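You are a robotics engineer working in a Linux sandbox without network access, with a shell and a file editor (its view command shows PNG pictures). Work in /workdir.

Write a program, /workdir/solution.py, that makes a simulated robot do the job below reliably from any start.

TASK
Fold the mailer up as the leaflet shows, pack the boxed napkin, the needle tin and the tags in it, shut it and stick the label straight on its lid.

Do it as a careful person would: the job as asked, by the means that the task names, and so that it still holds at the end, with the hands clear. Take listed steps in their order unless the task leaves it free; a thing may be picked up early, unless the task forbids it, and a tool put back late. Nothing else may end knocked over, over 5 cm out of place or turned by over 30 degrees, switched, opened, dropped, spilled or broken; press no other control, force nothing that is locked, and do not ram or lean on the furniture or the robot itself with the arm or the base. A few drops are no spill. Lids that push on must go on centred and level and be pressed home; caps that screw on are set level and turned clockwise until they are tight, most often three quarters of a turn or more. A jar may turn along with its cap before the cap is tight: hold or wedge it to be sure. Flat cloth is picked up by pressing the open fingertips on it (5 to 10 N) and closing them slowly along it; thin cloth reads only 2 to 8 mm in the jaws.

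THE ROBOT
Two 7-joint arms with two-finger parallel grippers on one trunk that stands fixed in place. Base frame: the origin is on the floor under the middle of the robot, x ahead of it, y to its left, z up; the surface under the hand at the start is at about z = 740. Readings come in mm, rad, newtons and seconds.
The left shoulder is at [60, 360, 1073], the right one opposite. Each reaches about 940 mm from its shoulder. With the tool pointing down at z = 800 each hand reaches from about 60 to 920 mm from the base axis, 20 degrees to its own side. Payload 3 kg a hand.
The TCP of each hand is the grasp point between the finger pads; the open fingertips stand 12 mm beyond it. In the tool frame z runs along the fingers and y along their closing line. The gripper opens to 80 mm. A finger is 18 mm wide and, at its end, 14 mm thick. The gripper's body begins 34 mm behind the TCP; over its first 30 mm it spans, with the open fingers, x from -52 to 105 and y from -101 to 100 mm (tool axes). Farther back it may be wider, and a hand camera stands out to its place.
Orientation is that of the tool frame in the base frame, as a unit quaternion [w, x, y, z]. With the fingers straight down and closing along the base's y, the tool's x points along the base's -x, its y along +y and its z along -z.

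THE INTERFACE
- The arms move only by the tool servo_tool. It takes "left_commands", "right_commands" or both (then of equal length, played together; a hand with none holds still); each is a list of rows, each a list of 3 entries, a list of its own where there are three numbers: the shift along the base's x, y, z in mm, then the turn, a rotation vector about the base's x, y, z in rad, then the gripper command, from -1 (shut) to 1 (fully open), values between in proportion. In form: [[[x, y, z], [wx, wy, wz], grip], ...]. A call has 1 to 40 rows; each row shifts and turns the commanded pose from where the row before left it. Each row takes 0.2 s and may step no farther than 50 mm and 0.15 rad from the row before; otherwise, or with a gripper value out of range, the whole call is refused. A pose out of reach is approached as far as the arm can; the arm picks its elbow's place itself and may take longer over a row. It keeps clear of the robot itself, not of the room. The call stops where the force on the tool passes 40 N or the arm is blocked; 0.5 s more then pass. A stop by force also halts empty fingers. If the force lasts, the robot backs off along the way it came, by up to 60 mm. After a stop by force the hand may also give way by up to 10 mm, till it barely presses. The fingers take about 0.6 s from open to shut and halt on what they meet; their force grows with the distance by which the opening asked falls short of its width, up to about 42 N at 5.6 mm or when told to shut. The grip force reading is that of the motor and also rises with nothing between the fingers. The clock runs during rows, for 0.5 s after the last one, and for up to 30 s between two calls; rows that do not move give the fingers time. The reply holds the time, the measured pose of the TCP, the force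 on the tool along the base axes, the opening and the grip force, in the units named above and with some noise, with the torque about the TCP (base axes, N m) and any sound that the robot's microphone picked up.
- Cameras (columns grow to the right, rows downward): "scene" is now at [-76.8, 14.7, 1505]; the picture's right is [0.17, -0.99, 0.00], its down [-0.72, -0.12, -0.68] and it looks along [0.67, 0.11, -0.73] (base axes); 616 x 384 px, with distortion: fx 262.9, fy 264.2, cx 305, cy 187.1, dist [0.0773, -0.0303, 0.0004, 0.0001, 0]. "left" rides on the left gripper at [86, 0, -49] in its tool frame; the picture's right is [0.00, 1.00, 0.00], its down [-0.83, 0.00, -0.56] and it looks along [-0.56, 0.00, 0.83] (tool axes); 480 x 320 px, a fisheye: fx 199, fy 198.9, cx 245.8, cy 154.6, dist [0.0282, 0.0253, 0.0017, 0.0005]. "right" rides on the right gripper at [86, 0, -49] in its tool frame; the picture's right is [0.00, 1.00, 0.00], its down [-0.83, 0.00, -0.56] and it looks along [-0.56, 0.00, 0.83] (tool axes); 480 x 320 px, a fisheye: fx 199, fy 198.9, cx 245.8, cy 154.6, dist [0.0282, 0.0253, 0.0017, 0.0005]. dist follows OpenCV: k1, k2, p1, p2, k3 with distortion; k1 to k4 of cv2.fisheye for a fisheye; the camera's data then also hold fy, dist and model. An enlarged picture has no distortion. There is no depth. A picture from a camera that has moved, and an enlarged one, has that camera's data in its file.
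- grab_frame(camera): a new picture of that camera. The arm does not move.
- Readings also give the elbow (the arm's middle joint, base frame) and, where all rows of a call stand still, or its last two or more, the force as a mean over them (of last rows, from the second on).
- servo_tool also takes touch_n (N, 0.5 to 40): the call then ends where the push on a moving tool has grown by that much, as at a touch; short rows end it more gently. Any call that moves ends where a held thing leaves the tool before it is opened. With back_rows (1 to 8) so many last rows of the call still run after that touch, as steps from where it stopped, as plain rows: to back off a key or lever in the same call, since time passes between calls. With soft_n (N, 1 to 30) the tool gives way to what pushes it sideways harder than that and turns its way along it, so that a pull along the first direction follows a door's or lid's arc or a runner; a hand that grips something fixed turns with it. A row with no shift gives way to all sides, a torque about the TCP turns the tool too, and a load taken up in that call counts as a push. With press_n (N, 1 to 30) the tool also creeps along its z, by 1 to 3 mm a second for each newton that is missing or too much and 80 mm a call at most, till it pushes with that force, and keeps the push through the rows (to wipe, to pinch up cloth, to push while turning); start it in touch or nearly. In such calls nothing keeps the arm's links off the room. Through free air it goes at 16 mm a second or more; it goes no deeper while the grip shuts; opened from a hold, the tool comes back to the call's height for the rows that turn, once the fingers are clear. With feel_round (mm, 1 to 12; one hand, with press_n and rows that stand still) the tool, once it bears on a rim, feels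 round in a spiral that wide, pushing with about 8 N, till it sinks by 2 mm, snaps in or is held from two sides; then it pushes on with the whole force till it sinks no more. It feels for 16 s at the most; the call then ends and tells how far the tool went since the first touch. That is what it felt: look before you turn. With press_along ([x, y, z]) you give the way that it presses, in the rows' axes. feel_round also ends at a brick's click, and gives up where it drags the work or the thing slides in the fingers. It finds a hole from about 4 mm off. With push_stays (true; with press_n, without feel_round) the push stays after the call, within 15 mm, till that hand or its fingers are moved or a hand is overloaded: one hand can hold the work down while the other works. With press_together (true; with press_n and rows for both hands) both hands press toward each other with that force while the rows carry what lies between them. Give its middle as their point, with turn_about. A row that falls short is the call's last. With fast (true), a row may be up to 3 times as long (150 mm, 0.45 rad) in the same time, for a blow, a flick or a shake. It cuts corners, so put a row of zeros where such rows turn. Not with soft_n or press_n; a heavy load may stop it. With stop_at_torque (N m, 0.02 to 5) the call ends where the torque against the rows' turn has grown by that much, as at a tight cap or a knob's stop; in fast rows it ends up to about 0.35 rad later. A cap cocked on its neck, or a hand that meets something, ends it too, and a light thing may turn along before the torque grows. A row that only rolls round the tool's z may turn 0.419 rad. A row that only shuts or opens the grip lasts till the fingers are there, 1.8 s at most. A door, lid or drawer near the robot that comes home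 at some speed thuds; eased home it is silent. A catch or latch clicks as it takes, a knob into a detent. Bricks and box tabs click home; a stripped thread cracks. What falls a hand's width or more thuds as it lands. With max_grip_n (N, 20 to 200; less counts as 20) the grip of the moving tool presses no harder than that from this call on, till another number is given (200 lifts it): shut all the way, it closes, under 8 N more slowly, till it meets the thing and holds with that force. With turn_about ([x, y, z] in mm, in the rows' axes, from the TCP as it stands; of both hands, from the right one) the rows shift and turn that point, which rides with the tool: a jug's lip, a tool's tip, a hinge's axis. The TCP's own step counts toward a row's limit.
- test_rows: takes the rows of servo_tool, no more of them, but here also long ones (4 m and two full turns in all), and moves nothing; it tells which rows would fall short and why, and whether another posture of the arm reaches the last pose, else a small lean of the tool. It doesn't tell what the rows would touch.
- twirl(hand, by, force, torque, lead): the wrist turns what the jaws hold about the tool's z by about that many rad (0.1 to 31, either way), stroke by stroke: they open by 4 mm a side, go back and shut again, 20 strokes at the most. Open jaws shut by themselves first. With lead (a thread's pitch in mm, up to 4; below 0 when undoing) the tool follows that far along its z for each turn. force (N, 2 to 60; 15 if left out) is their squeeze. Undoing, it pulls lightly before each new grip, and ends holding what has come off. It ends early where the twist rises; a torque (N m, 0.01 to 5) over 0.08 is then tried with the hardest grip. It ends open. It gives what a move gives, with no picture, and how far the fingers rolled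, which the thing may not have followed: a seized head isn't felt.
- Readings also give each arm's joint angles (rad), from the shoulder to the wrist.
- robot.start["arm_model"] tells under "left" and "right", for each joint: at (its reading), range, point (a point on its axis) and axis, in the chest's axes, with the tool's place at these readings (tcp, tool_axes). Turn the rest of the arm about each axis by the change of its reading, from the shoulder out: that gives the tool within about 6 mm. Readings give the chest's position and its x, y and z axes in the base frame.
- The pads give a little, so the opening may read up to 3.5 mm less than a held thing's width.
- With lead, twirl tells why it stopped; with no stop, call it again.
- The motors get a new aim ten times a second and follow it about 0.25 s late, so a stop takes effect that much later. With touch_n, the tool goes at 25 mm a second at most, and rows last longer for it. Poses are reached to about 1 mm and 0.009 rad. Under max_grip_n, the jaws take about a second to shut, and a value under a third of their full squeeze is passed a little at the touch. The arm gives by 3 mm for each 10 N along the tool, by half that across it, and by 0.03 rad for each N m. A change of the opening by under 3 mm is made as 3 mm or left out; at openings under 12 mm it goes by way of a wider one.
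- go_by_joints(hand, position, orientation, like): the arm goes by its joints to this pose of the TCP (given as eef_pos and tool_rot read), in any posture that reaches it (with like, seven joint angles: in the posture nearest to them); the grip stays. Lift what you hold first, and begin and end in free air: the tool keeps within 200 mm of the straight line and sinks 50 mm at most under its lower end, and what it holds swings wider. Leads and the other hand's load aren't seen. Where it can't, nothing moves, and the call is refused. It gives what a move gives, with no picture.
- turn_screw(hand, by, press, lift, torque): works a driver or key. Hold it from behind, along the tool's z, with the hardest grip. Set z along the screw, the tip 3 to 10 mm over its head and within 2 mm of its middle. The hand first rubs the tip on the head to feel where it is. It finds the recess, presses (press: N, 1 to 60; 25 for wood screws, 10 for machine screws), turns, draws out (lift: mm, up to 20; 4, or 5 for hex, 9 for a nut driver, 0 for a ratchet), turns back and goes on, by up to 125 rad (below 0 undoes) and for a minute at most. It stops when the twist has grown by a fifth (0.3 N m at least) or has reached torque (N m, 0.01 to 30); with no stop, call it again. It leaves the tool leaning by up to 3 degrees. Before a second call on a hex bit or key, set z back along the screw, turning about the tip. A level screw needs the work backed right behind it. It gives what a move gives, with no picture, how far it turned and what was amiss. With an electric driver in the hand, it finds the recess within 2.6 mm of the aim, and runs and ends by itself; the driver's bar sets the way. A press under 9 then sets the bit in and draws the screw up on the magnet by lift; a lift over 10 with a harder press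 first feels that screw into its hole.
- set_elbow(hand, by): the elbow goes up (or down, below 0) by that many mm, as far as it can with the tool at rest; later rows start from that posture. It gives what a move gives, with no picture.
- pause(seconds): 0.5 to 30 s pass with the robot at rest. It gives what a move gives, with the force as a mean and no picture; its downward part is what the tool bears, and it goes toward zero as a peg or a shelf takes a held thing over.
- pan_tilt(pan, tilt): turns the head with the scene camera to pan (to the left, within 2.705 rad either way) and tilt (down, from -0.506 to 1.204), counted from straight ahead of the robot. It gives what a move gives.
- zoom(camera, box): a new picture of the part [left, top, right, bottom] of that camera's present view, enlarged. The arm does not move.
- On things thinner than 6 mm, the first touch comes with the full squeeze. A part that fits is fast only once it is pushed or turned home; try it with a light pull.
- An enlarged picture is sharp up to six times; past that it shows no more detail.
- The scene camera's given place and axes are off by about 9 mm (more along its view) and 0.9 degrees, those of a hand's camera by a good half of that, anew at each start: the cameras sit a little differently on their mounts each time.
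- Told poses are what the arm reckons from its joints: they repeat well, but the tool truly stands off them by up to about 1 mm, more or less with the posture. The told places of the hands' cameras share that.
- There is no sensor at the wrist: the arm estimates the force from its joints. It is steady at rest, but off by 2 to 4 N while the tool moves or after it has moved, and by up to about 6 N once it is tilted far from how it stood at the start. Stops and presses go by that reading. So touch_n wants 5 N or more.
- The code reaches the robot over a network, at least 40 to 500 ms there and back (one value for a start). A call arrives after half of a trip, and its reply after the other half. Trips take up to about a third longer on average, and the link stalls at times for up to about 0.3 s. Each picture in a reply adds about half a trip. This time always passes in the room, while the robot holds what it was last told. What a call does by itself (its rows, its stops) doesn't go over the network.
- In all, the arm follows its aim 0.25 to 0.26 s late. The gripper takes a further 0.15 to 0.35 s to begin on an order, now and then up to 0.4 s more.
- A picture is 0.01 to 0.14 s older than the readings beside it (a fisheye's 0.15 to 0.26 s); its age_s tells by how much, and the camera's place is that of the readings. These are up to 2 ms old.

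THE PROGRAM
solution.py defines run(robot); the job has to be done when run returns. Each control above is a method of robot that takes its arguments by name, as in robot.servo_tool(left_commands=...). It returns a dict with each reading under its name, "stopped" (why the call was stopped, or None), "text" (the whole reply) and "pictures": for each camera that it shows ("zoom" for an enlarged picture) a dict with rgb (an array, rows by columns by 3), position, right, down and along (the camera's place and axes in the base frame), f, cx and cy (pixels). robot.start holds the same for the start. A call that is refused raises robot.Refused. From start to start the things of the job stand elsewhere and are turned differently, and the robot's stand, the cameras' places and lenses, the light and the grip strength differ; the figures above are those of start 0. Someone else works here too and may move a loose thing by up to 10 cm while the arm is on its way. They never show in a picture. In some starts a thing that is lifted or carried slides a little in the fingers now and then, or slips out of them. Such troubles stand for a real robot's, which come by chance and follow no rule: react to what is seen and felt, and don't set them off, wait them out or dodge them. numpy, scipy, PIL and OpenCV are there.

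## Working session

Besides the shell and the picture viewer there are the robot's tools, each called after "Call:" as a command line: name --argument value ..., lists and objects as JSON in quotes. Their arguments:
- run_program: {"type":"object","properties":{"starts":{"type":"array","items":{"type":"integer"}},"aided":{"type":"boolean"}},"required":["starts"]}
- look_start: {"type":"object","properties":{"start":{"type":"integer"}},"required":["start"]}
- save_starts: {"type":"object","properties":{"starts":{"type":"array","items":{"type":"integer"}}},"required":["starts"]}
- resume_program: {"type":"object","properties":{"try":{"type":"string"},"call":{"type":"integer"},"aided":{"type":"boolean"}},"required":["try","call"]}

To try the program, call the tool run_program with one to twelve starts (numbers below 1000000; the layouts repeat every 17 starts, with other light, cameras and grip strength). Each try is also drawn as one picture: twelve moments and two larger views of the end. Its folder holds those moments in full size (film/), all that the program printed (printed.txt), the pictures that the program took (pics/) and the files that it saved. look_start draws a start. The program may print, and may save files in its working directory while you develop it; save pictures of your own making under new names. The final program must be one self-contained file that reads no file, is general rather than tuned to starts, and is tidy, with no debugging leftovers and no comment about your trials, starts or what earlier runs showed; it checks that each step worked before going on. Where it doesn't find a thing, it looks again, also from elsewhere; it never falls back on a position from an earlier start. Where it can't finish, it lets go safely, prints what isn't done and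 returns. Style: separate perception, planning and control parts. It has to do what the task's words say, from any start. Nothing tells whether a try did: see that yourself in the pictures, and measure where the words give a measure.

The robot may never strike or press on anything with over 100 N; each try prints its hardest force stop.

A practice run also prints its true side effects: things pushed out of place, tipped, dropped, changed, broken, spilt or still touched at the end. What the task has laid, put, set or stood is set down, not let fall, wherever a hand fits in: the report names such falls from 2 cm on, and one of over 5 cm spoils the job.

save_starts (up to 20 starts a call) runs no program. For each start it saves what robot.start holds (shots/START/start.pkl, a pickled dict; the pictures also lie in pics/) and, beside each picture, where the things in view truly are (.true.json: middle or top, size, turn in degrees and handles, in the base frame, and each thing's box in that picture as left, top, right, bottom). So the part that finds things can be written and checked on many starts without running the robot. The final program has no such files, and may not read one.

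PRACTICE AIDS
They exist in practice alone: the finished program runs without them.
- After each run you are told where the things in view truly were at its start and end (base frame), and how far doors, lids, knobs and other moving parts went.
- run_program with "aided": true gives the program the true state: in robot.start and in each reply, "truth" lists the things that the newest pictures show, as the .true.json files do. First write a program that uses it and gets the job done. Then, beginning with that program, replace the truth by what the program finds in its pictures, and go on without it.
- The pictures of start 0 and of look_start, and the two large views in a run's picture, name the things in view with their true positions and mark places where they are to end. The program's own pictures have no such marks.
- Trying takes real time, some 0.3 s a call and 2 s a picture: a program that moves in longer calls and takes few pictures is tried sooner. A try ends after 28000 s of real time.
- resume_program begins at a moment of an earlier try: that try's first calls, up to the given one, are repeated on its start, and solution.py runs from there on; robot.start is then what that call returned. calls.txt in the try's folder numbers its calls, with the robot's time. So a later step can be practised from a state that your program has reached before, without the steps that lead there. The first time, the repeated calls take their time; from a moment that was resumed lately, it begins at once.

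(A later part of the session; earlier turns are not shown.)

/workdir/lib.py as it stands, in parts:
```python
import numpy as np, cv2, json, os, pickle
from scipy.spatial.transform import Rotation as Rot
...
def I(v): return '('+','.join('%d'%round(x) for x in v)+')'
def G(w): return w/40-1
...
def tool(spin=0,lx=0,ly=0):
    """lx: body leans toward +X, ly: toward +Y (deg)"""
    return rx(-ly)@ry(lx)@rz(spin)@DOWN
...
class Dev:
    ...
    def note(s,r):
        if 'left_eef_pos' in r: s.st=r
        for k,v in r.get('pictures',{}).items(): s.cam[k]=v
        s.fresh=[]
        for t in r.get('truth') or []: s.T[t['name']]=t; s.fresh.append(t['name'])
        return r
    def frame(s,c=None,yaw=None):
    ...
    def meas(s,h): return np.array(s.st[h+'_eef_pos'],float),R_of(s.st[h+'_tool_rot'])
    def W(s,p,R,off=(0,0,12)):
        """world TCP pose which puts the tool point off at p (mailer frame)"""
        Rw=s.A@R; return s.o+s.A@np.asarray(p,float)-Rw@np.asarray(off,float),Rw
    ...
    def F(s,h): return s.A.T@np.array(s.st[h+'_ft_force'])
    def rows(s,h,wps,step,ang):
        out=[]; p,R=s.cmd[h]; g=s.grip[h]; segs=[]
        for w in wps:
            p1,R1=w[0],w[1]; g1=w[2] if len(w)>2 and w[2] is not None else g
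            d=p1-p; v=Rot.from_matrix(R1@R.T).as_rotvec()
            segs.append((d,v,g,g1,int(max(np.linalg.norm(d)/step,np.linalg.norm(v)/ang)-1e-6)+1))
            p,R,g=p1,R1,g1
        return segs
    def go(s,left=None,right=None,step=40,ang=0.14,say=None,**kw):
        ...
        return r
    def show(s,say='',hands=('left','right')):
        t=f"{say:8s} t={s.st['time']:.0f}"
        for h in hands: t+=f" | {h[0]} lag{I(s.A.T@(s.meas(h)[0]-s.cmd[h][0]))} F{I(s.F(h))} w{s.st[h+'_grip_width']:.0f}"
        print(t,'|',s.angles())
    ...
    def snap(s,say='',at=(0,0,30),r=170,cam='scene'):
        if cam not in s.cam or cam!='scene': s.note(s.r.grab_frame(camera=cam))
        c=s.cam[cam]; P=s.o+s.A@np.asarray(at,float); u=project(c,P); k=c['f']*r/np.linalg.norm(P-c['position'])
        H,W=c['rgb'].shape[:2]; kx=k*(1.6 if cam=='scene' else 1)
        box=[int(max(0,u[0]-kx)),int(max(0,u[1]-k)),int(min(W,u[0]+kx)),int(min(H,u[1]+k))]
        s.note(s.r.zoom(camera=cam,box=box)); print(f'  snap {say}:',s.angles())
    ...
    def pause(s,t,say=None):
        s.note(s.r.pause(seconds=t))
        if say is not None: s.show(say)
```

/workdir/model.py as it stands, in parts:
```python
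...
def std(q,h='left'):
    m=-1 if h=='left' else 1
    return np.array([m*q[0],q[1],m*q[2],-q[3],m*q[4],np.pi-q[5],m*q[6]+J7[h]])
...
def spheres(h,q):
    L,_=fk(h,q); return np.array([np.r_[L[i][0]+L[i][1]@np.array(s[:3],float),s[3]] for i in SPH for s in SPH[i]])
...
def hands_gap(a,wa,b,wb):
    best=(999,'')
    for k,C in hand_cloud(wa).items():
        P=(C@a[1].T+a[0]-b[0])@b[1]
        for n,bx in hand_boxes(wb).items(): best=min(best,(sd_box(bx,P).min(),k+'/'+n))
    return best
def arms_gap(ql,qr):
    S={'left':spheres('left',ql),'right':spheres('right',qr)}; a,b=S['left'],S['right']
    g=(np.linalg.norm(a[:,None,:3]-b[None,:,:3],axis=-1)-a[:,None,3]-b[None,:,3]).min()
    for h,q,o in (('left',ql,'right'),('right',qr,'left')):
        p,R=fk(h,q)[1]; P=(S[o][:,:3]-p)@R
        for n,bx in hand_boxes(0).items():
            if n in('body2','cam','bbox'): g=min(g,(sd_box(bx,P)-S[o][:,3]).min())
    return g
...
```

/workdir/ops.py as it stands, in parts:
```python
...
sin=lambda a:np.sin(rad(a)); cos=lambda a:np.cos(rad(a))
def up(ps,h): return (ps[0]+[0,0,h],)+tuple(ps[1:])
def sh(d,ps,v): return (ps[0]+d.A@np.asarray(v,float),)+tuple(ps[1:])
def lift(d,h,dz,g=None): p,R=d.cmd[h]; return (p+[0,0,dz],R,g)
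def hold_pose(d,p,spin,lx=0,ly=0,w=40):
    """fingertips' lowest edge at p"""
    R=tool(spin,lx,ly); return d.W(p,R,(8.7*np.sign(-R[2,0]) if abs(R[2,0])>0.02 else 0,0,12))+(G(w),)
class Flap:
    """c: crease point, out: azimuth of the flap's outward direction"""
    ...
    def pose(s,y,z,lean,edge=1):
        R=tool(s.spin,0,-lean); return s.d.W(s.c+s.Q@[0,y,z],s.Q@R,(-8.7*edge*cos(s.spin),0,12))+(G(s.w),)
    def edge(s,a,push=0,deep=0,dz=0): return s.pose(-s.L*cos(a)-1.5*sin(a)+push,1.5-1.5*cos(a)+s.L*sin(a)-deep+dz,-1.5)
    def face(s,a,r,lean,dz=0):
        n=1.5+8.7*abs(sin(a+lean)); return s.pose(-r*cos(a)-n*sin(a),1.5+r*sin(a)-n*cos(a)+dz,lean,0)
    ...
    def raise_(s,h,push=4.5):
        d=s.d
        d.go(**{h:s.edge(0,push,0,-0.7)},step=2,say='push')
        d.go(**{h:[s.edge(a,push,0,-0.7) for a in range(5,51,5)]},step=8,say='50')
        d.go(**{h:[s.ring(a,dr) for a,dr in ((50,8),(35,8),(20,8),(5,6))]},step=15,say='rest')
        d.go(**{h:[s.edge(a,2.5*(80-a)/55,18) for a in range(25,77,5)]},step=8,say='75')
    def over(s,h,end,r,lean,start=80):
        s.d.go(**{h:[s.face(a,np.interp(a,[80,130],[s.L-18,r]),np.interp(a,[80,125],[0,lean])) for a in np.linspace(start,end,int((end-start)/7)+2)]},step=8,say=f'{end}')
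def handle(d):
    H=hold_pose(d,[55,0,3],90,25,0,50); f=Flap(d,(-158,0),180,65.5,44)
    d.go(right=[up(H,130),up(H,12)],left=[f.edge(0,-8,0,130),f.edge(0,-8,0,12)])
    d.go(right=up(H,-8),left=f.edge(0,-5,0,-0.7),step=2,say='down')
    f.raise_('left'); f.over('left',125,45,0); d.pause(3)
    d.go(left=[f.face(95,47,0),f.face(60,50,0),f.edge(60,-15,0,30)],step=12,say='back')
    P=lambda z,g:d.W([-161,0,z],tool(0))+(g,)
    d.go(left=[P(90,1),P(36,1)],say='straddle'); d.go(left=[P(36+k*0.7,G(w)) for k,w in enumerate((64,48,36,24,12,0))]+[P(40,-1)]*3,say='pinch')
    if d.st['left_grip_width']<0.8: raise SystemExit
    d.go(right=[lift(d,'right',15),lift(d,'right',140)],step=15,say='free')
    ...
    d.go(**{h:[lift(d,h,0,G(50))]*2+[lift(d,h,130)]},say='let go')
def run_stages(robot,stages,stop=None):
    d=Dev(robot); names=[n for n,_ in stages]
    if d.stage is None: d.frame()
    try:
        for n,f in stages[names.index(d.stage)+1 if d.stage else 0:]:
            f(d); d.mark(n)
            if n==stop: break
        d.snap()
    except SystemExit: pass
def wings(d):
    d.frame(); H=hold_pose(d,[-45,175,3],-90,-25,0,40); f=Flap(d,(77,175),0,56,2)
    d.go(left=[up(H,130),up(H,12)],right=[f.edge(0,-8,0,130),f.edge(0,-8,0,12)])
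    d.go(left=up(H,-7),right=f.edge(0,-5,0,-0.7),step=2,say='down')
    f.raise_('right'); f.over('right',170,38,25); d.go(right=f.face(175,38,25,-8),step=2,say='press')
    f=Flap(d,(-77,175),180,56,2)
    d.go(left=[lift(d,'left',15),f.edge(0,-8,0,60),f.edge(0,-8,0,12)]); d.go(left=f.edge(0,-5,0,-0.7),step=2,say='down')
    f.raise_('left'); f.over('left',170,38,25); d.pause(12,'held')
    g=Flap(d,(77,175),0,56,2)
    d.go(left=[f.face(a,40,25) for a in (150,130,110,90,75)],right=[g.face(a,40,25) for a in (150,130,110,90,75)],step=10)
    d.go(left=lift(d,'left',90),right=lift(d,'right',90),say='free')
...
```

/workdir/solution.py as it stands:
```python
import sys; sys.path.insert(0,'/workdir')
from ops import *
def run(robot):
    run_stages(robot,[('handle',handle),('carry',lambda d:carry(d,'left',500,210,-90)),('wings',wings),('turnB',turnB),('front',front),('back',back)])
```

```bash
cd /workdir && python3 - <<'E'
s=open('lib.py').read()
s=s.replace("""    def show(s,say=''""","""    def jgo(s,h,ps,say=None):
        p,R=ps[:2]; m=1 if h=='left' else -1
        q1=-m*np.arctan2(p[1]-m*360,p[0]-60); psi=np.arctan2(-R[1,0],-R[0,0]); q7=q1+m*psi
        q7=(q7+0.785+np.pi)%(2*np.pi)-np.pi-0.785
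        x,y,z,w=Rot.from_matrix(R).as_quat()
        r=s.note(s.r.go_by_joints(hand=h,position=[float(v) for v in p],orientation=[w,x,y,z],like=[q1,0.3,0,2.1,0,0.9,q7]))
        s.cmd[h]=(np.array(p),R)
        if say or r['stopped']: print('  jgo',h,'t=%.0f'%r['time'],np.round(r[h+'_joint angles'],2).tolist(),I(s.meas(h)[0]-p),r['stopped'])
    def show(s,say=''""")
open('lib.py','w').write(s)
s=open('ops.py').read()
a=s.index('def handle(d):'); b=s.index('def run_stages')
s=s[:a]+s[b:]
a=s.index('def wings(d):')
s=s[:a]+'''HAND={-1:'left',1:'right'}
def inner(d,sg):
    """fold the inner wall of side sg; the other hand holds the base"""
    d.frame(); h,o=HAND[sg],HAND[-sg]
    H=hold_pose(d,[-sg*55,0,3],-sg*90,-sg*25,0,50); f=Flap(d,(sg*158,0),90-90*sg,65.5,44)
    d.jgo(o,up(H,130),1); d.jgo(h,f.edge(0,-8,0,130),1)
    d.go(**{o:up(H,12),h:f.edge(0,-8,0,12)})
    d.go(**{o:[up(H,0),sh(d,H,(0,-2,-8))],h:f.edge(0,-5,0,-0.7)},step=2,say='down')
    f.raise_(h); f.over(h,166,42,0); d.pause(5)
    d.go(**{h:[f.face(a,45,0) for a in (150,130,110,90,75)]+[up(f.face(70,45,0),80)]},step=12,say='back')
    d.go(**{o:[lift(d,o,15),lift(d,o,140)]},step=15,say='free')
def grab(d,sg):
    d.frame(); h=HAND[sg]; P=lambda z,w:d.W([sg*156,0,z],tool(0))+(G(w),)
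    d.go(**{h:[P(110,50),P(36,50)]}); d.go(**{h:[P(36,0)]*4},say='pinch')
    if d.st[h+'_grip_width']<0.8: raise SystemExit
def carry(d,h,x,y,yaw):
    p,R=d.cmd[h]; p=d.A.T@(p-d.o); R=d.A.T@R; o=d.o[:2].copy(); y0=np.degrees(np.arctan2(d.A[1,0],d.A[0,0])); wp=[]
    for t in np.linspace(0,1,8)[1:]:
        d.frame(o+(np.array([x,y])-o)*t,y0+(yaw-y0)*t); wp.append(d.W(p,R,(0,0,0)))
    d.go(**{h:wp},step=15,ang=0.06,say='carried')
    d.go(**{h:[lift(d,h,0,G(50))]*2+[lift(d,h,130)]},say='let go')
def move(d,x,y,yaw):
    d.go(right=(np.array([450,-50,950.]),d.cmd['right'][1]))
    d.frame(); d.jgo('left',d.W([-156,0,150],tool(0))); grab(d,-1); carry(d,'left',x,y,yaw)
def wings(d):
    d.frame(); H=hold_pose(d,[-45,175,3],-90,-25,0,40); f=Flap(d,(77,175),0,56,2)
    d.go(left=[up(H,130),up(H,12)],right=[f.edge(0,-8,0,130),f.edge(0,-8,0,12)])
    d.go(left=[up(H,0),sh(d,H,(0,-3,-7))],right=f.edge(0,-5,0,-0.7),step=2,say='down')
    f.raise_('right'); f.over('right',170,38,25); d.go(right=f.face(175,38,25,-8),step=2,say='press')
    f=Flap(d,(-77,175),180,56,2)
    d.go(left=[lift(d,'left',15),f.edge(0,-8,0,60),f.edge(0,-8,0,12)]); d.go(left=f.edge(0,-5,0,-0.7),step=2,say='down')
    f.raise_('left'); f.over('left',170,38,25); d.pause(12,'held')
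    g=Flap(d,(77,175),0,56,2)
    d.go(left=[f.face(a,40,25) for a in (150,130,110,90,75)],right=[g.face(a,40,25) for a in (150,130,110,90,75)],step=10)
    d.go(left=lift(d,'left',90),right=lift(d,'right',90),say='free')
def front(d):
    d.frame(); H=hold_pose(d,[0,35,3],-180,0,25,50); f=Flap(d,(0,-51.5),-90,65,44)
    d.jgo('left',up(H,130),1); d.jgo('right',f.edge(0,-8,0,130),1)
    d.go(left=up(H,12),right=f.edge(0,-8,0,12))
    d.go(left=[up(H,0),sh(d,H,(-2,-3,-8))],right=f.edge(0,-5,0,-0.7),step=2,say='down')
    f.raise_('right',6); f.over('right',168,36,25); d.go(right=f.face(172,32,25,-8),step=2,say='press')
    d.go(left=[lift(d,'left',15),lift(d,'left',110)])
def back(d):
    d.frame(); f=Flap(d,(0,51.5),90,224.5,44)
    d.go(left=[f.edge(0,-8,0,110),f.edge(0,-8,0,12)]); d.go(left=f.edge(0,-5,0,-0.7),step=2,say='down')
    d.go(left=f.edge(0,3.5,0,-0.7),step=2,say='push')
    d.go(left=[f.edge(a,3.5,0,-0.7) for a in range(3,37,3)],step=12,say='36')
    P=lambda R,e:f.pose(-R*cos(e),R*sin(e),-1.5)
    d.go(left=[f.edge(a,3.5,0,0.3) for a in range(33,-1,-3)],step=12,say='0')
    d.go(left=P(212,0.2),step=1.5,say='R212')
    d.go(left=[P(190,1),P(150,3)],step=6,say='R150')
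    for e in (20,35,50,60):
        d.go(left=P(150-e*0.4,e),step=8,say=f'e{e}')
'''
open('ops.py','w').write(s)
open('solution.py','w').write('''import sys; sys.path.insert(0,'/workdir')
from ops import *
def run(robot):
    run_stages(robot,[('handle',lambda d:inner(d,-1)),('poseA',lambda d:move(d,500,210,-90)),('rinner',lambda d:inner(d,1)),('wings',wings),
      ('poseB',lambda d:move(d,500,220,-35)),('front',front),('back',back)])
''')
E
```

```text
(no output)
```

Call:
run_program --starts '[13]' --aided true

```text
start 13: the program crashed; ended at 0 s after 1 calls; force stops 0; side effects: none; picture: runs/044_start13/film.png
truly, at the start (base frame, mm): mailer middle [556.0, 215.0, 741.0], turned -70.0 degrees; boxed napkin middle [547.0, -271.0, 754.0], turned -108.0 degrees; mailer inside top [559.0, 216.0, 743.0], turned -70.0 degrees; needle tin middle [488.0, -198.0, 754.0], turned -115.0 degrees; tags middle [455.0, -288.0, 754.0], turned -106.0 degrees; label middle [636.0, -304.0, 821.0], turned -110.0 degrees; label feeder middle [679.0, -319.0, 783.0], turned -110.0 degrees; mailer back wall middle [635.0, 243.0, 741.0], turned to -0.0 degrees (shut 90.0, open 0.0); order board middle [589.0, -286.0, 743.0], turned -110.0 degrees; mailer right outer wall middle [596.0, 101.0, 741.0], turned to -0.0 degrees (shut 90.0, open 0.0); mailer front wall middle [477.0, 186.0, 741.0], turned to 0.0 degrees (shut 90.0, open 0.0); mailer right back ear middle [669.0, 141.0, 741.0], turned to 0.0 degrees (shut 90.0, open 0.0); mailer right front ear middle [514.0, 86.0, 741.0], turned to -0.0 degrees (shut 90.0, open 0.0); mailer right wall top middle [608.0, 67.0, 741.0], turned to -0.0 degrees (shut 90.0, open 0.0); mailer right inner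 wall middle [620.0, 34.0, 741.0], turned to -0.0 degrees (shut 90.0, open 0.0); mailer left outer wall middle [515.0, 329.0, 741.0], turned to -0.0 degrees (shut 90.0, open 0.0)
truly, at the end (base frame, mm): mailer middle [556.0, 215.0, 741.0], turned -70.0 degrees; boxed napkin middle [547.0, -271.0, 754.0], turned -108.0 degrees; mailer inside top [559.0, 216.0, 743.0], turned -70.0 degrees; needle tin middle [488.0, -198.0, 754.0], turned -115.0 degrees; tags middle [455.0, -288.0, 754.0], turned -106.0 degrees; label middle [636.0, -304.0, 821.0], turned -110.0 degrees; label feeder middle [679.0, -319.0, 783.0], turned -110.0 degrees; mailer back wall middle [635.0, 243.0, 741.0], turned to -0.0 degrees (shut 90.0, open 0.0); order board middle [589.0, -286.0, 743.0], turned -110.0 degrees; mailer right outer wall middle [596.0, 101.0, 741.0], turned to -0.0 degrees (shut 90.0, open 0.0); mailer front wall middle [477.0, 186.0, 741.0], turned to 0.0 degrees (shut 90.0, open 0.0); mailer right back ear middle [669.0, 141.0, 741.0], turned to 0.0 degrees (shut 90.0, open 0.0); mailer right front ear middle [514.0, 86.0, 741.0], turned to -0.0 degrees (shut 90.0, open 0.0); mailer right wall top middle [608.0, 67.0, 741.0], turned to -0.0 degrees (shut 90.0, open 0.0); mailer right inner wall middle [620.0, 34.0, 741.0], turned to -0.0 degrees (shut 90.0, open 0.0); mailer left outer wall middle [515.0, 329.0, 741.0], turned to -0.0 degrees (shut 90.0, open 0.0)
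truly, parts that move: mailer back wall turns from 90 (shut) to 0 (open) degrees: -0 at the start, -0 to -0 on the way, -0 at the end; mailer right outer wall turns from 90 (shut) to 0 (open) degrees: -0 at the start, -0 to -0 on the way, -0 at the end; mailer front wall turns from 90 (shut) to 0 (open) degrees: 0 at the start, 0 to 0 on the way, 0 at the end; mailer right back ear turns from 90 (shut) to 0 (open) degrees: 0 at the start, 0 to 0 on the way, 0 at the end; mailer right front ear turns from 90 (shut) to 0 (open) degrees: -0 at the start, -0 to -0 on the way, -0 at the end; mailer right wall top turns from 90 (shut) to 0 (open) degrees: -0 at the start, -0 to -0 on the way, -0 at the end; mailer right inner wall turns from 90 (shut) to 0 (open) degrees: -0 at the start, -0 to -0 on the way, -0 at the end; mailer left outer wall turns from 90 (shut) to 0 (open) degrees: -0 at the start, -0 to -0 on the way, -0 at the end
Traceback (most recent call last):
  File "solution.py", line 4, in run
    run_stages(robot,[('handle',lambda d:inner(d,-1)),('poseA',lambda d:move(d,500,210,-90)),('rinner',lambda d:inner(d,1)),('wings',wings),
    ~~~~~~~~~~^^^^^^^^^^^^^^^^^^^^^^^^^^^^^^^^^^^^^^^^^^^^^^^^^^^^^^^^^^^^^^^^^^^^^^^^^^^^^^^^^^^^^^^^^^^^^^^^^^^^^^^^^^^^^^^^^^^^^^^^^^^^^^
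  File "/workdir/ops.py", line 31, in run_stages
    f(d); d.mark(n)
    ~^^^
  File "solution.py", line 4, in <lambda>
    run_stages(robot,[('handle',lambda d:inner(d,-1)),('poseA',lambda d:move(d,500,210,-90)),('rinner',lambda d:inner(d,1)),('wings',wings),
                                         ~~~~~^^^^^^
  File "/workdir/ops.py", line 40, in inner
    d.jgo(o,up(H,130),1); d.jgo(h,f.edge(0,-8,0,130),1)
    ~~~~~^^^^^^^^^^^^^^^
  File "/workdir/lib.py", line 116, in jgo
    r=s.note(s.r.go_by_joints(hand=h,position=[float(v) for v in p],orientation=[w,x,y,z],like=[q1,0.3,0,2.1,0,0.9,q7]))
             ~~~~~~~~~~~~~~~~^^^^^^^^^^^^^^^^^^^^^^^^^^^^^^^^^^^^^^^^^^^^^^^^^^^^^^^^^^^^^^^^^^^^^^^^^^^^^^^^^^^^^^^^^^
Refused: it found no way there; nothing moved
```

```bash
cd /workdir && sed -i "s/d.jgo(o,up(H,130),1); d.jgo(h,f.edge(0,-8,0,130),1)/d.jgo(h,f.edge(0,-8,0,130),1); d.jgo(o,up(H,130),1)/" ops.py
```

```text
(no output)
```

Call:
run_program --starts '[13]' --aided true

```text
start 13: the program ran to its end; ended at 64 s after 24 calls; force stops 1, the hardest at 40 N; side effects: none; picture: runs/045_start13/film.png
truly, at the start (base frame, mm): mailer middle [556.0, 215.0, 741.0], turned -70.0 degrees; boxed napkin middle [547.0, -271.0, 754.0], turned -108.0 degrees; mailer inside top [559.0, 216.0, 743.0], turned -70.0 degrees; needle tin middle [488.0, -198.0, 754.0], turned -115.0 degrees; tags middle [455.0, -288.0, 754.0], turned -106.0 degrees; label middle [636.0, -304.0, 821.0], turned -110.0 degrees; label feeder middle [679.0, -319.0, 783.0], turned -110.0 degrees; mailer back wall middle [635.0, 243.0, 741.0], turned to -0.0 degrees (shut 90.0, open 0.0); order board middle [589.0, -286.0, 743.0], turned -110.0 degrees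; mailer right outer wall middle [596.0, 101.0, 741.0], turned to -0.0 degrees (shut 90.0, open 0.0); mailer front wall middle [477.0, 186.0, 741.0], turned to 0.0 degrees (shut 90.0, open 0.0); mailer right back ear middle [669.0, 141.0, 741.0], turned to 0.0 degrees (shut 90.0, open 0.0); mailer right front ear middle [514.0, 86.0, 741.0], turned to -0.0 degrees (shut 90.0, open 0.0); mailer right wall top middle [608.0, 67.0, 741.0], turned to -0.0 degrees (shut 90.0, open 0.0); mailer right inner wall middle [620.0, 34.0, 741.0], turned to -0.0 degrees (shut 90.0, open 0.0); mailer left outer wall middle [515.0, 329.0, 741.0], turned to -0.0 degrees (shut 90.0, open 0.0)
truly, at the end (base frame, mm): mailer middle [501.0, 206.0, 742.0], turned -90.0 degrees; boxed napkin middle [547.0, -271.0, 754.0], turned -108.0 degrees; mailer inside top [505.0, 206.0, 743.0], turned -90.0 degrees; needle tin middle [488.0, -198.0, 754.0], turned -115.0 degrees; tags middle [455.0, -288.0, 754.0], turned -106.0 degrees; label middle [636.0, -304.0, 821.0], turned -110.0 degrees; mailer right inner wall middle [502.0, 14.0, 742.0], turned to 0.0 degrees (shut 90.0, open 0.0); mailer left outer wall middle [500.0, 327.0, 742.0], turned to -0.0 degrees (shut 90.0, open 0.0); mailer right wall top middle [502.0, 49.0, 742.0], turned to 0.0 degrees (shut 90.0, open 0.0); mailer left inner wall middle [499.0, 369.0, 773.0], turned to 85.6 degrees (shut 90.0, open 0.0); mailer back wall middle [585.0, 206.0, 742.0], turned to -0.1 degrees (shut 90.0, open 0.0); mailer left back ear middle [582.0, 314.0, 742.0], turned to 0.0 degrees (shut 90.0, open 0.0); mailer front wall middle [417.0, 205.0, 742.0], turned to 0.2 degrees (shut 90.0, open 0.0); mailer left front ear middle [417.0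, 313.0, 742.0], turned to 0.0 degrees (shut 90.0, open 0.0); mailer left wall top middle [499.0, 363.0, 742.0], turned to -1.4 degrees (shut 90.0, open 0.0); mailer right outer wall middle [501.0, 85.0, 742.0], turned to 0.3 degrees (shut 90.0, open 0.0)
truly, parts that move: mailer back wall turns from 90 (shut) to 0 (open) degrees: -0 at the start, -0.3 to -0 on the way, -0.1 at the end; mailer right outer wall turns from 90 (shut) to 0 (open) degrees: -0 at the start, -0 to 0.3 on the way, 0.3 at the end; mailer front wall turns from 90 (shut) to 0 (open) degrees: 0 at the start, 0 to 0.2 on the way, 0.2 at the end; mailer right back ear turns from 90 (shut) to 0 (open) degrees: 0 at the start, 0 to 0 on the way, 0 at the end; mailer right front ear turns from 90 (shut) to 0 (open) degrees: -0 at the start, -0 to -0 on the way, 0 at the end; mailer right wall top turns from 90 (shut) to 0 (open) degrees: -0 at the start, -0 to -0 on the way, 0 at the end; mailer right inner wall turns from 90 (shut) to 0 (open) degrees: -0 at the start, -0 to -0 on the way, 0 at the end; mailer left outer wall turns from 90 (shut) to 0 (open) degrees: -0 at the start, -0 to -0 on the way, -0 at the end
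  jgo left t=3 [-0.03, -0.0, -0.16, 2.66, -0.05, 0.49, -1.37] (0,0,0) None
  jgo right t=6 [0.31, 0.79, 0.52, 1.57, 0.09, 0.7, -1.31] (0,0,-1) None
down     t=11 | l lag(0,0,1) F(-1,1,1) w44 | r lag(0,2,8) F(1,0,15) w50 |  M(0,1,1) y-70 t0
push     t=13 | l lag(-3,-1,1) F(-12,-2,3) w44 |  M(1,0,1) y-70 t0
50       t=16 | l lag(-2,-1,2) F(-5,-1,5) w44 | lI=39 lT=13 M(2,0,1) y-70 t0
rest     t=18 | l lag(-1,-1,1) F(2,0,0) w44 | lI=14 M(2,0,1) y-70 t0
75       t=22 | l lag(0,-1,1) F(-1,-1,1) w44 | lI=64 lT=10 M(3,0,1) y-70 t0
166      t=26 | l lag(0,-1,1) F(-1,0,2) w44 | lI=155 lT=12 M(3,0,1) y-70 t0
back     t=36 | l lag(0,-1,2) F(1,0,0) w44 | lI=91 lT=2 M(2,1,1) y-70 t0
free     t=38 | r lag(0,0,0) F(-1,1,0) w50 | lI=91 M(2,0,2) y-71 t0
== mark handle t=39.8 lI=91 M(2,0,2) y-71 t0
pinch    t=49 | l lag(0,0,0) F(1,1,0) w3 | lI=90 M(4,-1,2) y-71 t0
carried  t=52 | l lag(0,0,0) F(3,0,0) w3 | lI=89 M(4,1,2) y-90 t0
let go   t=54 | l lag(-1,0,0) F(1,2,-1) w50 | lI=89 M(4,1,2) y-90 t0
== mark poseA t=55.8 lI=89 M(4,1,2) y-90 t0
  jgo right t=58 [0.41, 0.3, 0.23, 2.21, -0.15, 0.66, -0.83] (0,1,-1) None
  jgo left t=62 [-0.33, 0.07, 0.48, 2.55, 0.76, 0.59, -2.07] (0,0,0) None
    ! ['stopped in row 3 (left hand): the force on the tool passed its limit at 40 N (the readings are from after the stop); the commanded pose is now the measured one']
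ABORT    t=64 | l lag(0,0,0) F(2,0,0) w50 | r lag(0,0,0) F(-1,1,0) w44 | lI=86 M(0,0,2) y-90 t0
  snap : lI=86 M(0,0,2) y-90 t0
```

```bash
cd /workdir && python3 - <<'E'
s=open('ops.py').read()
s=s.replace("H=hold_pose(d,[-sg*55,0,3],-sg*90,-sg*25,0,50);","H=hold_pose(d,[55,0,3],90,25,0,50) if sg<0 else hold_pose(d,[-15,0,3],-90,-8,0,50);")
s=s.replace("sg*156,0,z","sg*159.5,0,z").replace("[-156,0,150]","[-159.5,0,150]")
open('ops.py','w').write(s)
E
grep pause runs/045_start13/calls.txt
```

```text
10 31.4 s pause
13 39.8 s pause
20 55.8 s pause
```

Call:
resume_program --try "045_start13" --call 20 --aided true

```text
start 13: the program ran to its end; ended at 69 s after 7 calls; force stops 1, the hardest at 40 N; side effects: mailer is still touched; picture: runs/046_start13/film.png
truly, at the start (base frame, mm): mailer middle [556.0, 215.0, 741.0], turned -70.0 degrees; boxed napkin middle [547.0, -271.0, 754.0], turned -108.0 degrees; mailer inside top [559.0, 216.0, 743.0], turned -70.0 degrees; needle tin middle [488.0, -198.0, 754.0], turned -115.0 degrees; tags middle [455.0, -288.0, 754.0], turned -106.0 degrees; label middle [636.0, -304.0, 821.0], turned -110.0 degrees; label feeder middle [679.0, -319.0, 783.0], turned -110.0 degrees; mailer back wall middle [635.0, 243.0, 741.0], turned to -0.0 degrees (shut 90.0, open 0.0); order board middle [589.0, -286.0, 743.0], turned -110.0 degrees; mailer right outer wall middle [596.0, 101.0, 741.0], turned to -0.0 degrees (shut 90.0, open 0.0); mailer front wall middle [477.0, 186.0, 741.0], turned to 0.0 degrees (shut 90.0, open 0.0); mailer right back ear middle [669.0, 141.0, 741.0], turned to 0.0 degrees (shut 90.0, open 0.0); mailer right front ear middle [514.0, 86.0, 741.0], turned to -0.0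 degrees (shut 90.0, open 0.0); mailer right wall top middle [608.0, 67.0, 741.0], turned to -0.0 degrees (shut 90.0, open 0.0); mailer right inner wall middle [620.0, 34.0, 741.0], turned to -0.0 degrees (shut 90.0, open 0.0); mailer left outer wall middle [515.0, 329.0, 741.0], turned to -0.0 degrees (shut 90.0, open 0.0)
truly, at the end (base frame, mm): mailer middle [500.0, 206.0, 741.0], turned -90.0 degrees; boxed napkin middle [547.0, -271.0, 754.0], turned -108.0 degrees; mailer inside top [504.0, 206.0, 743.0], turned -90.0 degrees; needle tin middle [488.0, -198.0, 754.0], turned -115.0 degrees; tags middle [455.0, -288.0, 754.0], turned -106.0 degrees; label middle [636.0, -304.0, 821.0], turned -110.0 degrees; mailer right inner wall middle [502.0, 14.0, 742.0], turned to -0.0 degrees (shut 90.0, open 0.0); mailer right wall top middle [502.0, 49.0, 742.0], turned to -0.0 degrees (shut 90.0, open 0.0); mailer back wall middle [585.0, 207.0, 741.0], turned to -0.0 degrees (shut 90.0, open 0.0); mailer front wall middle [417.0, 205.0, 742.0], turned to 0.2 degrees (shut 90.0, open 0.0); mailer right outer wall middle [501.0, 85.0, 742.0], turned to 0.0 degrees (shut 90.0, open 0.0); mailer left outer wall middle [500.0, 327.0, 742.0], turned to 0.0 degrees (shut 90.0, open 0.0); mailer left back ear middle [582.0, 314.0, 742.0], turned to 0.0 degrees (shut 90.0, open 0.0); mailer left front ear middle [417.0, 313.0, 742.0], turned to 0.0 degrees (shut 90.0, open 0.0); mailer right back ear middle [584.0, 99.0, 742.0], turned to 0.0 degrees (shut 90.0, open 0.0); mailer right front ear middle [419.0, 98.0, 742.0], turned to 0.0 degrees (shut 90.0, open 0.0)
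truly, parts that move: mailer back wall turns from 90 (shut) to 0 (open) degrees: -0 at the start, -0.3 to -0 on the way, -0 at the end; mailer right outer wall turns from 90 (shut) to 0 (open) degrees: -0 at the start, -0 to -0 on the way, 0 at the end; mailer front wall turns from 90 (shut) to 0 (open) degrees: 0 at the start, 0 to 0.2 on the way, 0.2 at the end; mailer right back ear turns from 90 (shut) to 0 (open) degrees: 0 at the start, 0 to 0 on the way, 0 at the end; mailer right front ear turns from 90 (shut) to 0 (open) degrees: -0 at the start, -0 to -0 on the way, 0 at the end; mailer right wall top turns from 90 (shut) to 0 (open) degrees: -0 at the start, -0 to -0 on the way, -0 at the end; mailer right inner wall turns from 90 (shut) to 0 (open) degrees: -0 at the start, -0 to -0 on the way, -0 at the end; mailer left outer wall turns from 90 (shut) to 0 (open) degrees: -0 at the start, -0 to -0 on the way, 0 at the end
  jgo right t=58 [0.41, 0.3, 0.22, 2.21, -0.14, 0.65, -0.84] (0,0,0) None
  jgo left t=61 [0.37, 0.08, -0.06, 2.54, 0.29, 0.5, -1.51] (0,0,0) None
down     t=66 | l lag(0,2,8) F(-1,-4,18) w50 | r lag(1,0,1) F(-1,1,2) w44 |  M(0,0,1) y-90 t0
    ! ['stopped in row 5 (right hand): the force on the tool passed its limit at 40 N (the readings are from after the stop); the commanded pose is now the measured one']
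push     t=68 | r lag(0,0,0) F(0,0,0) w44 |  M(0,-1,1) y-90 t0
ABORT    t=68 | l lag(0,2,8) F(-1,-1,4) w50 | r lag(0,0,0) F(0,0,0) w44 |  M(0,-1,1) y-90 t0
  snap :  M(0,-1,1) y-90 t0
```

```bash
cd /workdir && python3 - <<'E'
s=open('lib.py').read()
a=s.index("    def rows(s,h"); b=s.index("    def jgo(")
s=s[:a]+'''    def path(s,wps,step,ang):
        """absolute poses for each row, hands in step"""
        cur={h:s.cmd[h]+(s.grip[h],) for h in wps}; out={h:[] for h in wps}
        for i in range(max(len(v) for v in wps.values())):
            seg={}
            for h,v in wps.items():
                p,R,g=cur[h]; w=v[min(i,len(v)-1)]; g1=w[2] if len(w)>2 and w[2] is not None else g
                seg[h]=(w[0]-p,Rot.from_matrix(w[1]@R.T).as_rotvec(),g1-g)
            n=max(int(max(np.linalg.norm(d)/step,np.linalg.norm(v)/ang)-1e-6)+1 for d,v,_ in seg.values())
            for h,(d,v,dg) in seg.items():
                p,R,g=cur[h]; out[h]+=[(p+d*k/n,Rot.from_rotvec(v*k/n).as_matrix()@R,g+dg*k/n) for k in range(1,n+1)]; cur[h]=out[h][-1]
        return out
    def play(s,P,**kw):
        rows={}
        for h,v in P.items():
            p,R=s.cmd[h]; rows[h+'_commands']=L=[]
            for p1,R1,g in v: L.append([list(p1-p),list(Rot.from_matrix(R1@R.T).as_rotvec()),float(np.clip(g,-1,1))]); p,R=p1,R1
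            s.cmd[h]=(p,R); s.grip[h]=v[-1][2]
        r=s.note(s.r.servo_tool(**rows,**kw)); s.n+=1
        extra=[l[:110] for l in r['text'].split('\\n') if not l.startswith(('time','left_','right_','chest','head pan','left joints allow','right joints allow','stops so far'))]
        if extra: print('    !',extra)
        if not r['stopped'] and not kw:
            with open('/workdir/state/log.jsonl','a') as f: f.write(json.dumps({h:[np.asarray(x).tolist() for x in (s.cmd[h][0],s.cmd[h][1],*s.meas(h),r[h+'_ft_force'],r[h+'_wrist_torque'],r[h+'_joint angles'])] for h in ('left','right')})+'\\n')
        return r
    def go(s,left=None,right=None,step=40,ang=0.14,say=None,tries=2,**kw):
        P=s.path({h:w if isinstance(w,list) else [w] for h,w in (('left',left),('right',right)) if w is not None},step,ang)
        N=len(next(iter(P.values()))); i=0
        while i<N:
            before={h:s.cmd[h]+(s.grip[h],) for h in s.cmd}
            r=s.play({h:v[i:i+40] for h,v in P.items()},**kw)
            if 'press_n' in kw or 'out of reach' in r['text']:
                for h in P: s.cmd[h]=s.meas(h)
            if not r['stopped']: i+=40; continue
            for h in s.cmd: s.cmd[h]=s.meas(h)
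            m=re.search(r'stopped in row (\\d+)',r['text'])
            if 'touch_n' in kw or not tries or not m or 'force' not in r['text']: break
            tries-=1; i=max(i,i+int(m[1])-2)
            for h in P: s.grip[h]=P[h][i][2]
            for h in sorted(s.cmd,key=lambda h:h in P):
                w=P[h][i] if h in P else before[h]
                if np.linalg.norm(w[0]-s.cmd[h][0])<25: s.play({k:v[:40] for k,v in s.path({h:[w]},1.2,ang).items()})
            if s.st['stopped']: break
        if say is not None: s.show(say,list(P))
        if s.strict and max(np.linalg.norm(s.meas(h)[0]-s.cmd[h][0]) for h in P)>16: s.show('BLOCKED'); s.snap(); raise SystemExit
        if s.strict and ((s.st['stopped'] and 'touch_n' not in kw) or 'out of reach' in r['text']):
            s.show('ABORT'); s.snap(); raise SystemExit
        return r
'''+s[b:]
s=s.replace("json, os, pickle","json, os, pickle, re")
open('lib.py','w').write(s)
s=open('ops.py').read()
s=s.replace("step=2,say='push'","step=1,say='push'").replace("step=2,say='down'","step=1.5,say='down'")
open('ops.py','w').write(s)
E
```

```text
(no output)
```

Call:
resume_program --try "045_start13" --call 20 --aided true

```text
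start 13: the program ran to its end; ended at 84 s after 11 calls; force stops 0; side effects: mailer is still touched; mailer right inner is still touched; picture: runs/047_start13/film.png
truly, at the start (base frame, mm): mailer middle [556.0, 215.0, 741.0], turned -70.0 degrees; boxed napkin middle [547.0, -271.0, 754.0], turned -108.0 degrees; mailer inside top [559.0, 216.0, 743.0], turned -70.0 degrees; needle tin middle [488.0, -198.0, 754.0], turned -115.0 degrees; tags middle [455.0, -288.0, 754.0], turned -106.0 degrees; label middle [636.0, -304.0, 821.0], turned -110.0 degrees; label feeder middle [679.0, -319.0, 783.0], turned -110.0 degrees; mailer back wall middle [635.0, 243.0, 741.0], turned to -0.0 degrees (shut 90.0, open 0.0); order board middle [589.0, -286.0, 743.0], turned -110.0 degrees; mailer right outer wall middle [596.0, 101.0, 741.0], turned to -0.0 degrees (shut 90.0, open 0.0); mailer front wall middle [477.0, 186.0, 741.0], turned to 0.0 degrees (shut 90.0, open 0.0); mailer right back ear middle [669.0, 141.0, 741.0], turned to 0.0 degrees (shut 90.0, open 0.0); mailer right front ear middle [514.0, 86.0, 741.0], turned to -0.0 degrees (shut 90.0, open 0.0); mailer right wall top middle [608.0, 67.0, 741.0], turned to -0.0 degrees (shut 90.0, open 0.0); mailer right inner wall middle [620.0, 34.0, 741.0], turned to -0.0 degrees (shut 90.0, open 0.0); mailer left outer wall middle [515.0, 329.0, 741.0], turned to -0.0 degrees (shut 90.0, open 0.0)
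truly, at the end (base frame, mm): mailer middle [501.0, 208.0, 741.0], turned -89.0 degrees; boxed napkin middle [547.0, -271.0, 754.0], turned -108.0 degrees; mailer inside top [505.0, 208.0, 743.0], turned -89.0 degrees; needle tin middle [488.0, -198.0, 754.0], turned -115.0 degrees; tags middle [455.0, -288.0, 754.0], turned -106.0 degrees; label middle [636.0, -304.0, 821.0], turned -110.0 degrees; mailer right inner wall middle [502.0, 77.0, 755.0], turned to 149.6 degrees (shut 90.0, open 0.0); mailer right outer wall middle [502.0, 87.0, 742.0], turned to 1.3 degrees (shut 90.0, open 0.0); mailer right wall top middle [502.0, 51.0, 744.0], turned to 8.6 degrees (shut 90.0, open 0.0); mailer back wall middle [585.0, 209.0, 741.0], turned to 0.0 degrees (shut 90.0, open 0.0); mailer front wall middle [417.0, 207.0, 742.0], turned to 0.2 degrees (shut 90.0, open 0.0); mailer right back ear middle [584.0, 101.0, 742.0], turned to 0.0 degrees (shut 90.0, open 0.0); mailer right front ear middle [419.0, 99.0, 742.0], turned to 0.0 degrees (shut 90.0, open 0.0); mailer left outer wall middle [499.0, 329.0, 741.0], turned to 0.0 degrees (shut 90.0, open 0.0); mailer left back ear middle [582.0, 316.0, 742.0], turned to 0.0 degrees (shut 90.0, open 0.0); mailer left front ear middle [417.0, 314.0, 742.0], turned to 0.0 degrees (shut 90.0, open 0.0)
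truly, parts that move: mailer back wall turns from 90 (shut) to 0 (open) degrees: -0 at the start, -0 to -0 on the way, 0 at the end; mailer right outer wall turns from 90 (shut) to 0 (open) degrees: -0 at the start, -0 to 1.3 on the way, 1.3 at the end; mailer front wall turns from 90 (shut) to 0 (open) degrees: 0 at the start, 0 to 0.2 on the way, 0.2 at the end; mailer right back ear turns from 90 (shut) to 0 (open) degrees: 0 at the start, 0 to 0 on the way, 0 at the end; mailer right front ear turns from 90 (shut) to 0 (open) degrees: -0 at the start, -0 to -0 on the way, 0 at the end; mailer right wall top turns from 90 (shut) to 0 (open) degrees: -0 at the start, -0.4 to 13.2 on the way, 8.6 at the end; mailer right inner wall turns from 90 (shut) to 0 (open) degrees: -0 at the start, -0 to 149.6 on the way, 149.6 at the end; mailer left outer wall turns from 90 (shut) to 0 (open) degrees: -0 at the start, -0 to -0 on the way, 0 at the end
  jgo right t=58 [0.41, 0.3, 0.23, 2.21, -0.15, 0.66, -0.83] (0,1,0) None
  jgo left t=61 [0.38, 0.08, -0.07, 2.54, 0.29, 0.5, -1.51] (0,0,0) None
down     t=67 | l lag(0,2,8) F(-1,0,16) w50 | r lag(0,0,1) F(-2,0,2) w44 |  M(0,-1,1) y-90 t0
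push     t=70 | r lag(4,0,1) F(9,-2,6) w44 |  M(0,0,1) y-90 t0
50       t=73 | r lag(3,0,1) F(4,2,4) w44 | rI=38 rT=13 M(0,0,1) y-90 t0
rest     t=75 | r lag(1,-1,0) F(-1,-1,0) w44 | rI=14 M(0,0,1) y-90 t0
75       t=78 | r lag(1,0,0) F(-1,2,2) w44 | rI=64 rT=10 M(-2,0,1) y-89 t0
    ! ['right hand out of reach, approached as far as the arm can: row 15 (row 15: the arm would meet the other arm; s']
166      t=83 | r lag(0,0,0) F(1,1,2) w44 | rI=150 rT=9 M(-2,0,1) y-89 t0
ABORT    t=83 | l lag(-2,2,8) F(-4,0,16) w50 | r lag(0,0,0) F(1,1,2) w44 | rI=150 rT=9 M(-2,0,1) y-89 t0
  snap : rI=150 rT=9 M(-2,0,1) y-89 t0
```

```bash
cd /workdir && python3 - <<'E'
import sys; sys.path.insert(0,'/workdir')
from model import *
r=[json.loads(l) for l in open('state/log.jsonl').readlines()[-2:]]
for x in r:
    ql=std(np.array(x['left'][6])); qr=std(np.array(x['right'][6]),'right')
    print(x['left'][2],x['right'][2],x['left'][6],x['right'][6],arms_gap(ql,qr))
    a,b=spheres('left',ql),spheres('right',qr); g=np.linalg.norm(a[:,None,:3]-b[None,:,:3],axis=-1)-a[:,None,3]-b[None,:,3]
    i,j=np.unravel_index(g.argmin(),g.shape); print(i,j,a[i],b[j],g.min())
    print(hands_gap((np.array(x['left'][2]),np.array(x['left'][3])),50,(np.array(x['right'][2]),np.array(x['right'][3])),44))
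E
grep -n "out of reach" -r runs/047_start13/ | head -3
```

```text
[500.9, 215.4, 756.1] [502.4, 19.8, 798.7] [0.276, 0.459, 0.075, 2.466, 0.506, 0.192, -1.717] [0.499, 0.565, 0.204, 2.063, -0.241, 0.553, -0.698] 65.84227806863005
31 27 [515.9 161.6 886.8  20. ] [502.7  23.1 935.2  45. ] 82.26900487585257
(np.float64(97.11534536854758), 'bbox/bbox')
[500.9, 215.3, 756.1] [502.2, 83.8, 774.6] [0.276, 0.459, 0.075, 2.466, 0.506, 0.192, -1.717] [0.433, 0.738, 0.358, 1.874, -0.431, 0.604, -0.517] 16.163098158186493
30 27 [487.6 161.3 886.7  20. ] [502.2  84.4 911.9  45. ] 17.284092227634105
(np.float64(31.565521163371578), 'bbox/bbox')
runs/047_start13/printed.txt:8:    ! ['right hand out of reach, approached as far as the arm can: row 15 (row 15: the arm would meet the other arm; s']
```

```bash
cd /workdir && python3 - <<'E'
s=open('ops.py').read()
s=s.replace("f.over(h,166,42,0); d.pause(5)","ln=20 if sg>0 else 0; f.over(h,170,42,ln); d.pause(5)").replace("[f.face(a,45,0) for a in (150,130,110,90,75)]+[up(f.face(70,45,0),80)]","[f.face(a,45,ln) for a in (150,130,110,90,75)]+[up(f.face(70,45,ln),80)]")
open('ops.py','w').write(s)
E
```

```text
(no output)
```

Call:
resume_program --try "045_start13" --call 20 --aided true

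```text
start 13: the program ran to its end; ended at 207 s after 49 calls; force stops 0; side effects: mailer is still touched; mailer front is still touched; picture: runs/048_start13/film.png
truly, at the start (base frame, mm): mailer middle [556.0, 215.0, 741.0], turned -70.0 degrees; boxed napkin middle [547.0, -271.0, 754.0], turned -108.0 degrees; mailer inside top [559.0, 216.0, 743.0], turned -70.0 degrees; needle tin middle [488.0, -198.0, 754.0], turned -115.0 degrees; tags middle [455.0, -288.0, 754.0], turned -106.0 degrees; label middle [636.0, -304.0, 821.0], turned -110.0 degrees; label feeder middle [679.0, -319.0, 783.0], turned -110.0 degrees; mailer back wall middle [635.0, 243.0, 741.0], turned to -0.0 degrees (shut 90.0, open 0.0); order board middle [589.0, -286.0, 743.0], turned -110.0 degrees; mailer right outer wall middle [596.0, 101.0, 741.0], turned to -0.0 degrees (shut 90.0, open 0.0); mailer front wall middle [477.0, 186.0, 741.0], turned to 0.0 degrees (shut 90.0, open 0.0); mailer right back ear middle [669.0, 141.0, 741.0], turned to 0.0 degrees (shut 90.0, open 0.0); mailer right front ear middle [514.0, 86.0, 741.0], turned to -0.0 degrees (shut 90.0, open 0.0); mailer right wall top middle [608.0, 67.0, 741.0], turned to -0.0 degrees (shut 90.0, open 0.0); mailer right inner wall middle [620.0, 34.0, 741.0], turned to -0.0 degrees (shut 90.0, open 0.0); mailer left outer wall middle [515.0, 329.0, 741.0], turned to -0.0 degrees (shut 90.0, open 0.0)
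truly, at the end (base frame, mm): mailer middle [501.0, 221.0, 741.0], turned -35.0 degrees; boxed napkin middle [547.0, -271.0, 754.0], turned -108.0 degrees; mailer inside top [503.0, 224.0, 743.0], turned -35.0 degrees; needle tin middle [488.0, -198.0, 754.0], turned -115.0 degrees; tags middle [455.0, -288.0, 754.0], turned -106.0 degrees; mailer front wall middle [460.0, 162.0, 767.0], turned to 51.9 degrees (shut 90.0, open 0.0); mailer back wall middle [549.0, 290.0, 742.0], turned to 0.1 degrees (shut 90.0, open 0.0); mailer left front ear middle [373.0, 224.0, 766.0], turned to 0.0 degrees (shut 90.0, open 0.0); mailer right front ear middle [549.0, 102.0, 766.0], turned to 0.1 degrees (shut 90.0, open 0.0); mailer left back ear middle [460.0, 350.0, 742.0], turned to 0.1 degrees (shut 90.0, open 0.0); mailer right back ear middle [637.0, 227.0, 742.0], turned to 0.2 degrees (shut 90.0, open 0.0); mailer left outer wall middle [402.0, 290.0, 742.0], turned to 0.1 degrees (shut 90.0, open 0.0); mailer right outer wall middle [601.0, 152.0, 742.0], turned to 0.0 degrees (shut 90.0, open 0.0); mailer lid middle [596.0, 358.0, 742.0], turned to -0.0 degrees (shut 90.0, open 0.0); mailer left lid wing middle [536.0, 399.0, 765.0], turned to 99.9 degrees (shut 90.0, open 0.0); mailer left wall top middle [372.0, 311.0, 742.0], turned to 0.5 degrees (shut 90.0, open 0.0)
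truly, parts that move: mailer back wall turns from 90 (shut) to 0 (open) degrees: -0 at the start, -0 to 0.1 on the way, 0.1 at the end; mailer right outer wall turns from 90 (shut) to 0 (open) degrees: -0 at the start, -0 to 0.1 on the way, 0 at the end; mailer front wall turns from 90 (shut) to 0 (open) degrees: 0 at the start, 0 to 51.9 on the way, 51.9 at the end; mailer right back ear turns from 90 (shut) to 0 (open) degrees: 0 at the start, 0 to 0.2 on the way, 0.2 at the end; mailer right front ear turns from 90 (shut) to 0 (open) degrees: -0 at the start, -0 to 0.1 on the way, 0.1 at the end; mailer right wall top turns from 90 (shut) to 0 (open) degrees: -0 at the start, -0.4 to 14.6 on the way, 1.4 at the end; mailer right inner wall turns from 90 (shut) to 0 (open) degrees: -0 at the start, -0 to 154.6 on the way, 90.8 at the end; mailer left outer wall turns from 90 (shut) to 0 (open) degrees: -0 at the start, -0 to 0.1 on the way, 0.1 at the end
e     t=95 | l lag(0,0,1) F(3,1,1) w50 | lI=89 rI=91 M(-1,0,2) y-89 t0
== mark rinner t=96.8 lI=89 rI=91 M(-1,0,2) y-89 t0
down     t=104 | l lag(0,2,7) F(1,1,13) w40 | r lag(1,1,1) F(-1,0,2) w2 | rI=91 M(0,-1,2) y-89 t0
push     t=106 | r lag(4,1,1) F(7,0,5) w2 | rI=91 M(0,-1,2) y-89 t0
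50       t=109 | r lag(1,1,0) F(-1,0,1) w2 | rI=91 rW=2 M(-1,-1,2) y-89 t0
rest     t=112 | r lag(2,1,1) F(-2,0,1) w2 | rI=91 rW=2 M(-1,-1,2) y-89 t0
75       t=115 | r lag(2,1,0) F(-1,0,0) w2 | rI=91 rW=2 M(-1,-1,2) y-89 t0
170      t=118 | r lag(2,1,0) F(-2,1,1) w2 | rW=2 M(-1,-1,2) y-89 t0
press    t=121 | r lag(2,2,5) F(1,-3,9) w2 | rW=2 M(-1,-1,2) y-89 t0
down     t=126 | l lag(0,0,1) F(0,0,0) w2 | lI=89 rW=2 M(-1,0,2) y-89 t0
push     t=129 | l lag(-5,0,2) F(-8,1,0) w2 | lI=89 rW=2 M(0,0,2) y-89 t0
50       t=131 | l lag(-2,0,3) F(-4,-1,2) w2 | lI=89 lW=52 rW=2 M(1,1,2) y-89 t0
rest     t=134 | l lag(-1,-1,2) F(1,1,0) w2 | lI=89 lW=22 rW=2 M(0,1,2) y-89 t0
75       t=137 | l lag(-1,-1,2) F(-2,1,0) w2 | lI=89 lW=75 rW=2 M(0,1,2) y-89 t0
170      t=141 | l lag(-1,-1,1) F(1,0,2) w2 | lW=168 rW=2 M(0,1,2) y-89 t0
held     t=154 | l lag(-1,-1,2) F(1,0,2) w2 | r lag(3,3,5) F(1,1,8) w2 | lW=167 rW=2 M(0,1,2) y-89 t0
free     t=158 | l lag(0,-1,1) F(0,1,0) w2 | r lag(2,2,-1) F(-2,0,0) w2 | lI=89 lW=100 rI=91 rW=2 M(1,0,2) y-90 t0
== mark wings t=159.7 lI=89 lW=100 rI=91 rW=2 M(1,0,2) y-90 t0
pinch    t=170 | l lag(0,0,0) F(0,2,-1) w3 | lI=89 lW=100 rI=91 M(1,1,2) y-90 t0
carried  t=175 | l lag(0,0,0) F(2,1,-1) w3 | lI=89 lW=100 M(1,-1,2) y-35 t0
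let go   t=178 | l lag(-1,0,0) F(0,0,0) w50 | lI=89 lW=100 M(1,-1,2) y-35 t0
== mark poseB t=179.6 lI=89 lW=100 M(1,-1,2) y-35 t0
  jgo left t=186 [-0.11, 0.2, 0.25, 2.34, 0.44, 0.87, -2.38] (0,0,-1) None
  jgo right t=189 [0.78, 0.41, 0.14, 2.03, -0.08, 0.73, 0.01] (0,-1,0) None
down     t=195 | l lag(2,3,8) F(1,0,19) w50 | r lag(0,0,1) F(-1,1,2) w44 | lW=100 M(0,0,1) y-35 t0
push     t=198 | r lag(0,-5,1) F(-2,-14,8) w44 | lW=100 M(0,1,1) y-35 t0
50       t=201 | r lag(0,-4,-1) F(0,-7,5) w44 | F=50 lW=100 M(0,2,1) y-35 t0
rest     t=203 | r lag(0,-1,-1) F(-2,0,1) w44 | F=21 lW=100 M(0,2,1) y-35 t0
    ! ['right hand out of reach, approached as far as the arm can: row 9 (row 9: the arm would meet the other arm; sho']
75       t=206 | r lag(0,0,0) F(-1,-6,4) w44 | F=52 lW=100 M(0,2,1) y-35 t0
ABORT    t=206 | l lag(1,5,8) F(0,5,17) w50 | r lag(0,0,0) F(-1,-6,4) w44 | F=52 lW=100 M(0,2,1) y-35 t0
  snap : F=52 lW=100 M(0,2,1) y-35 t0
```

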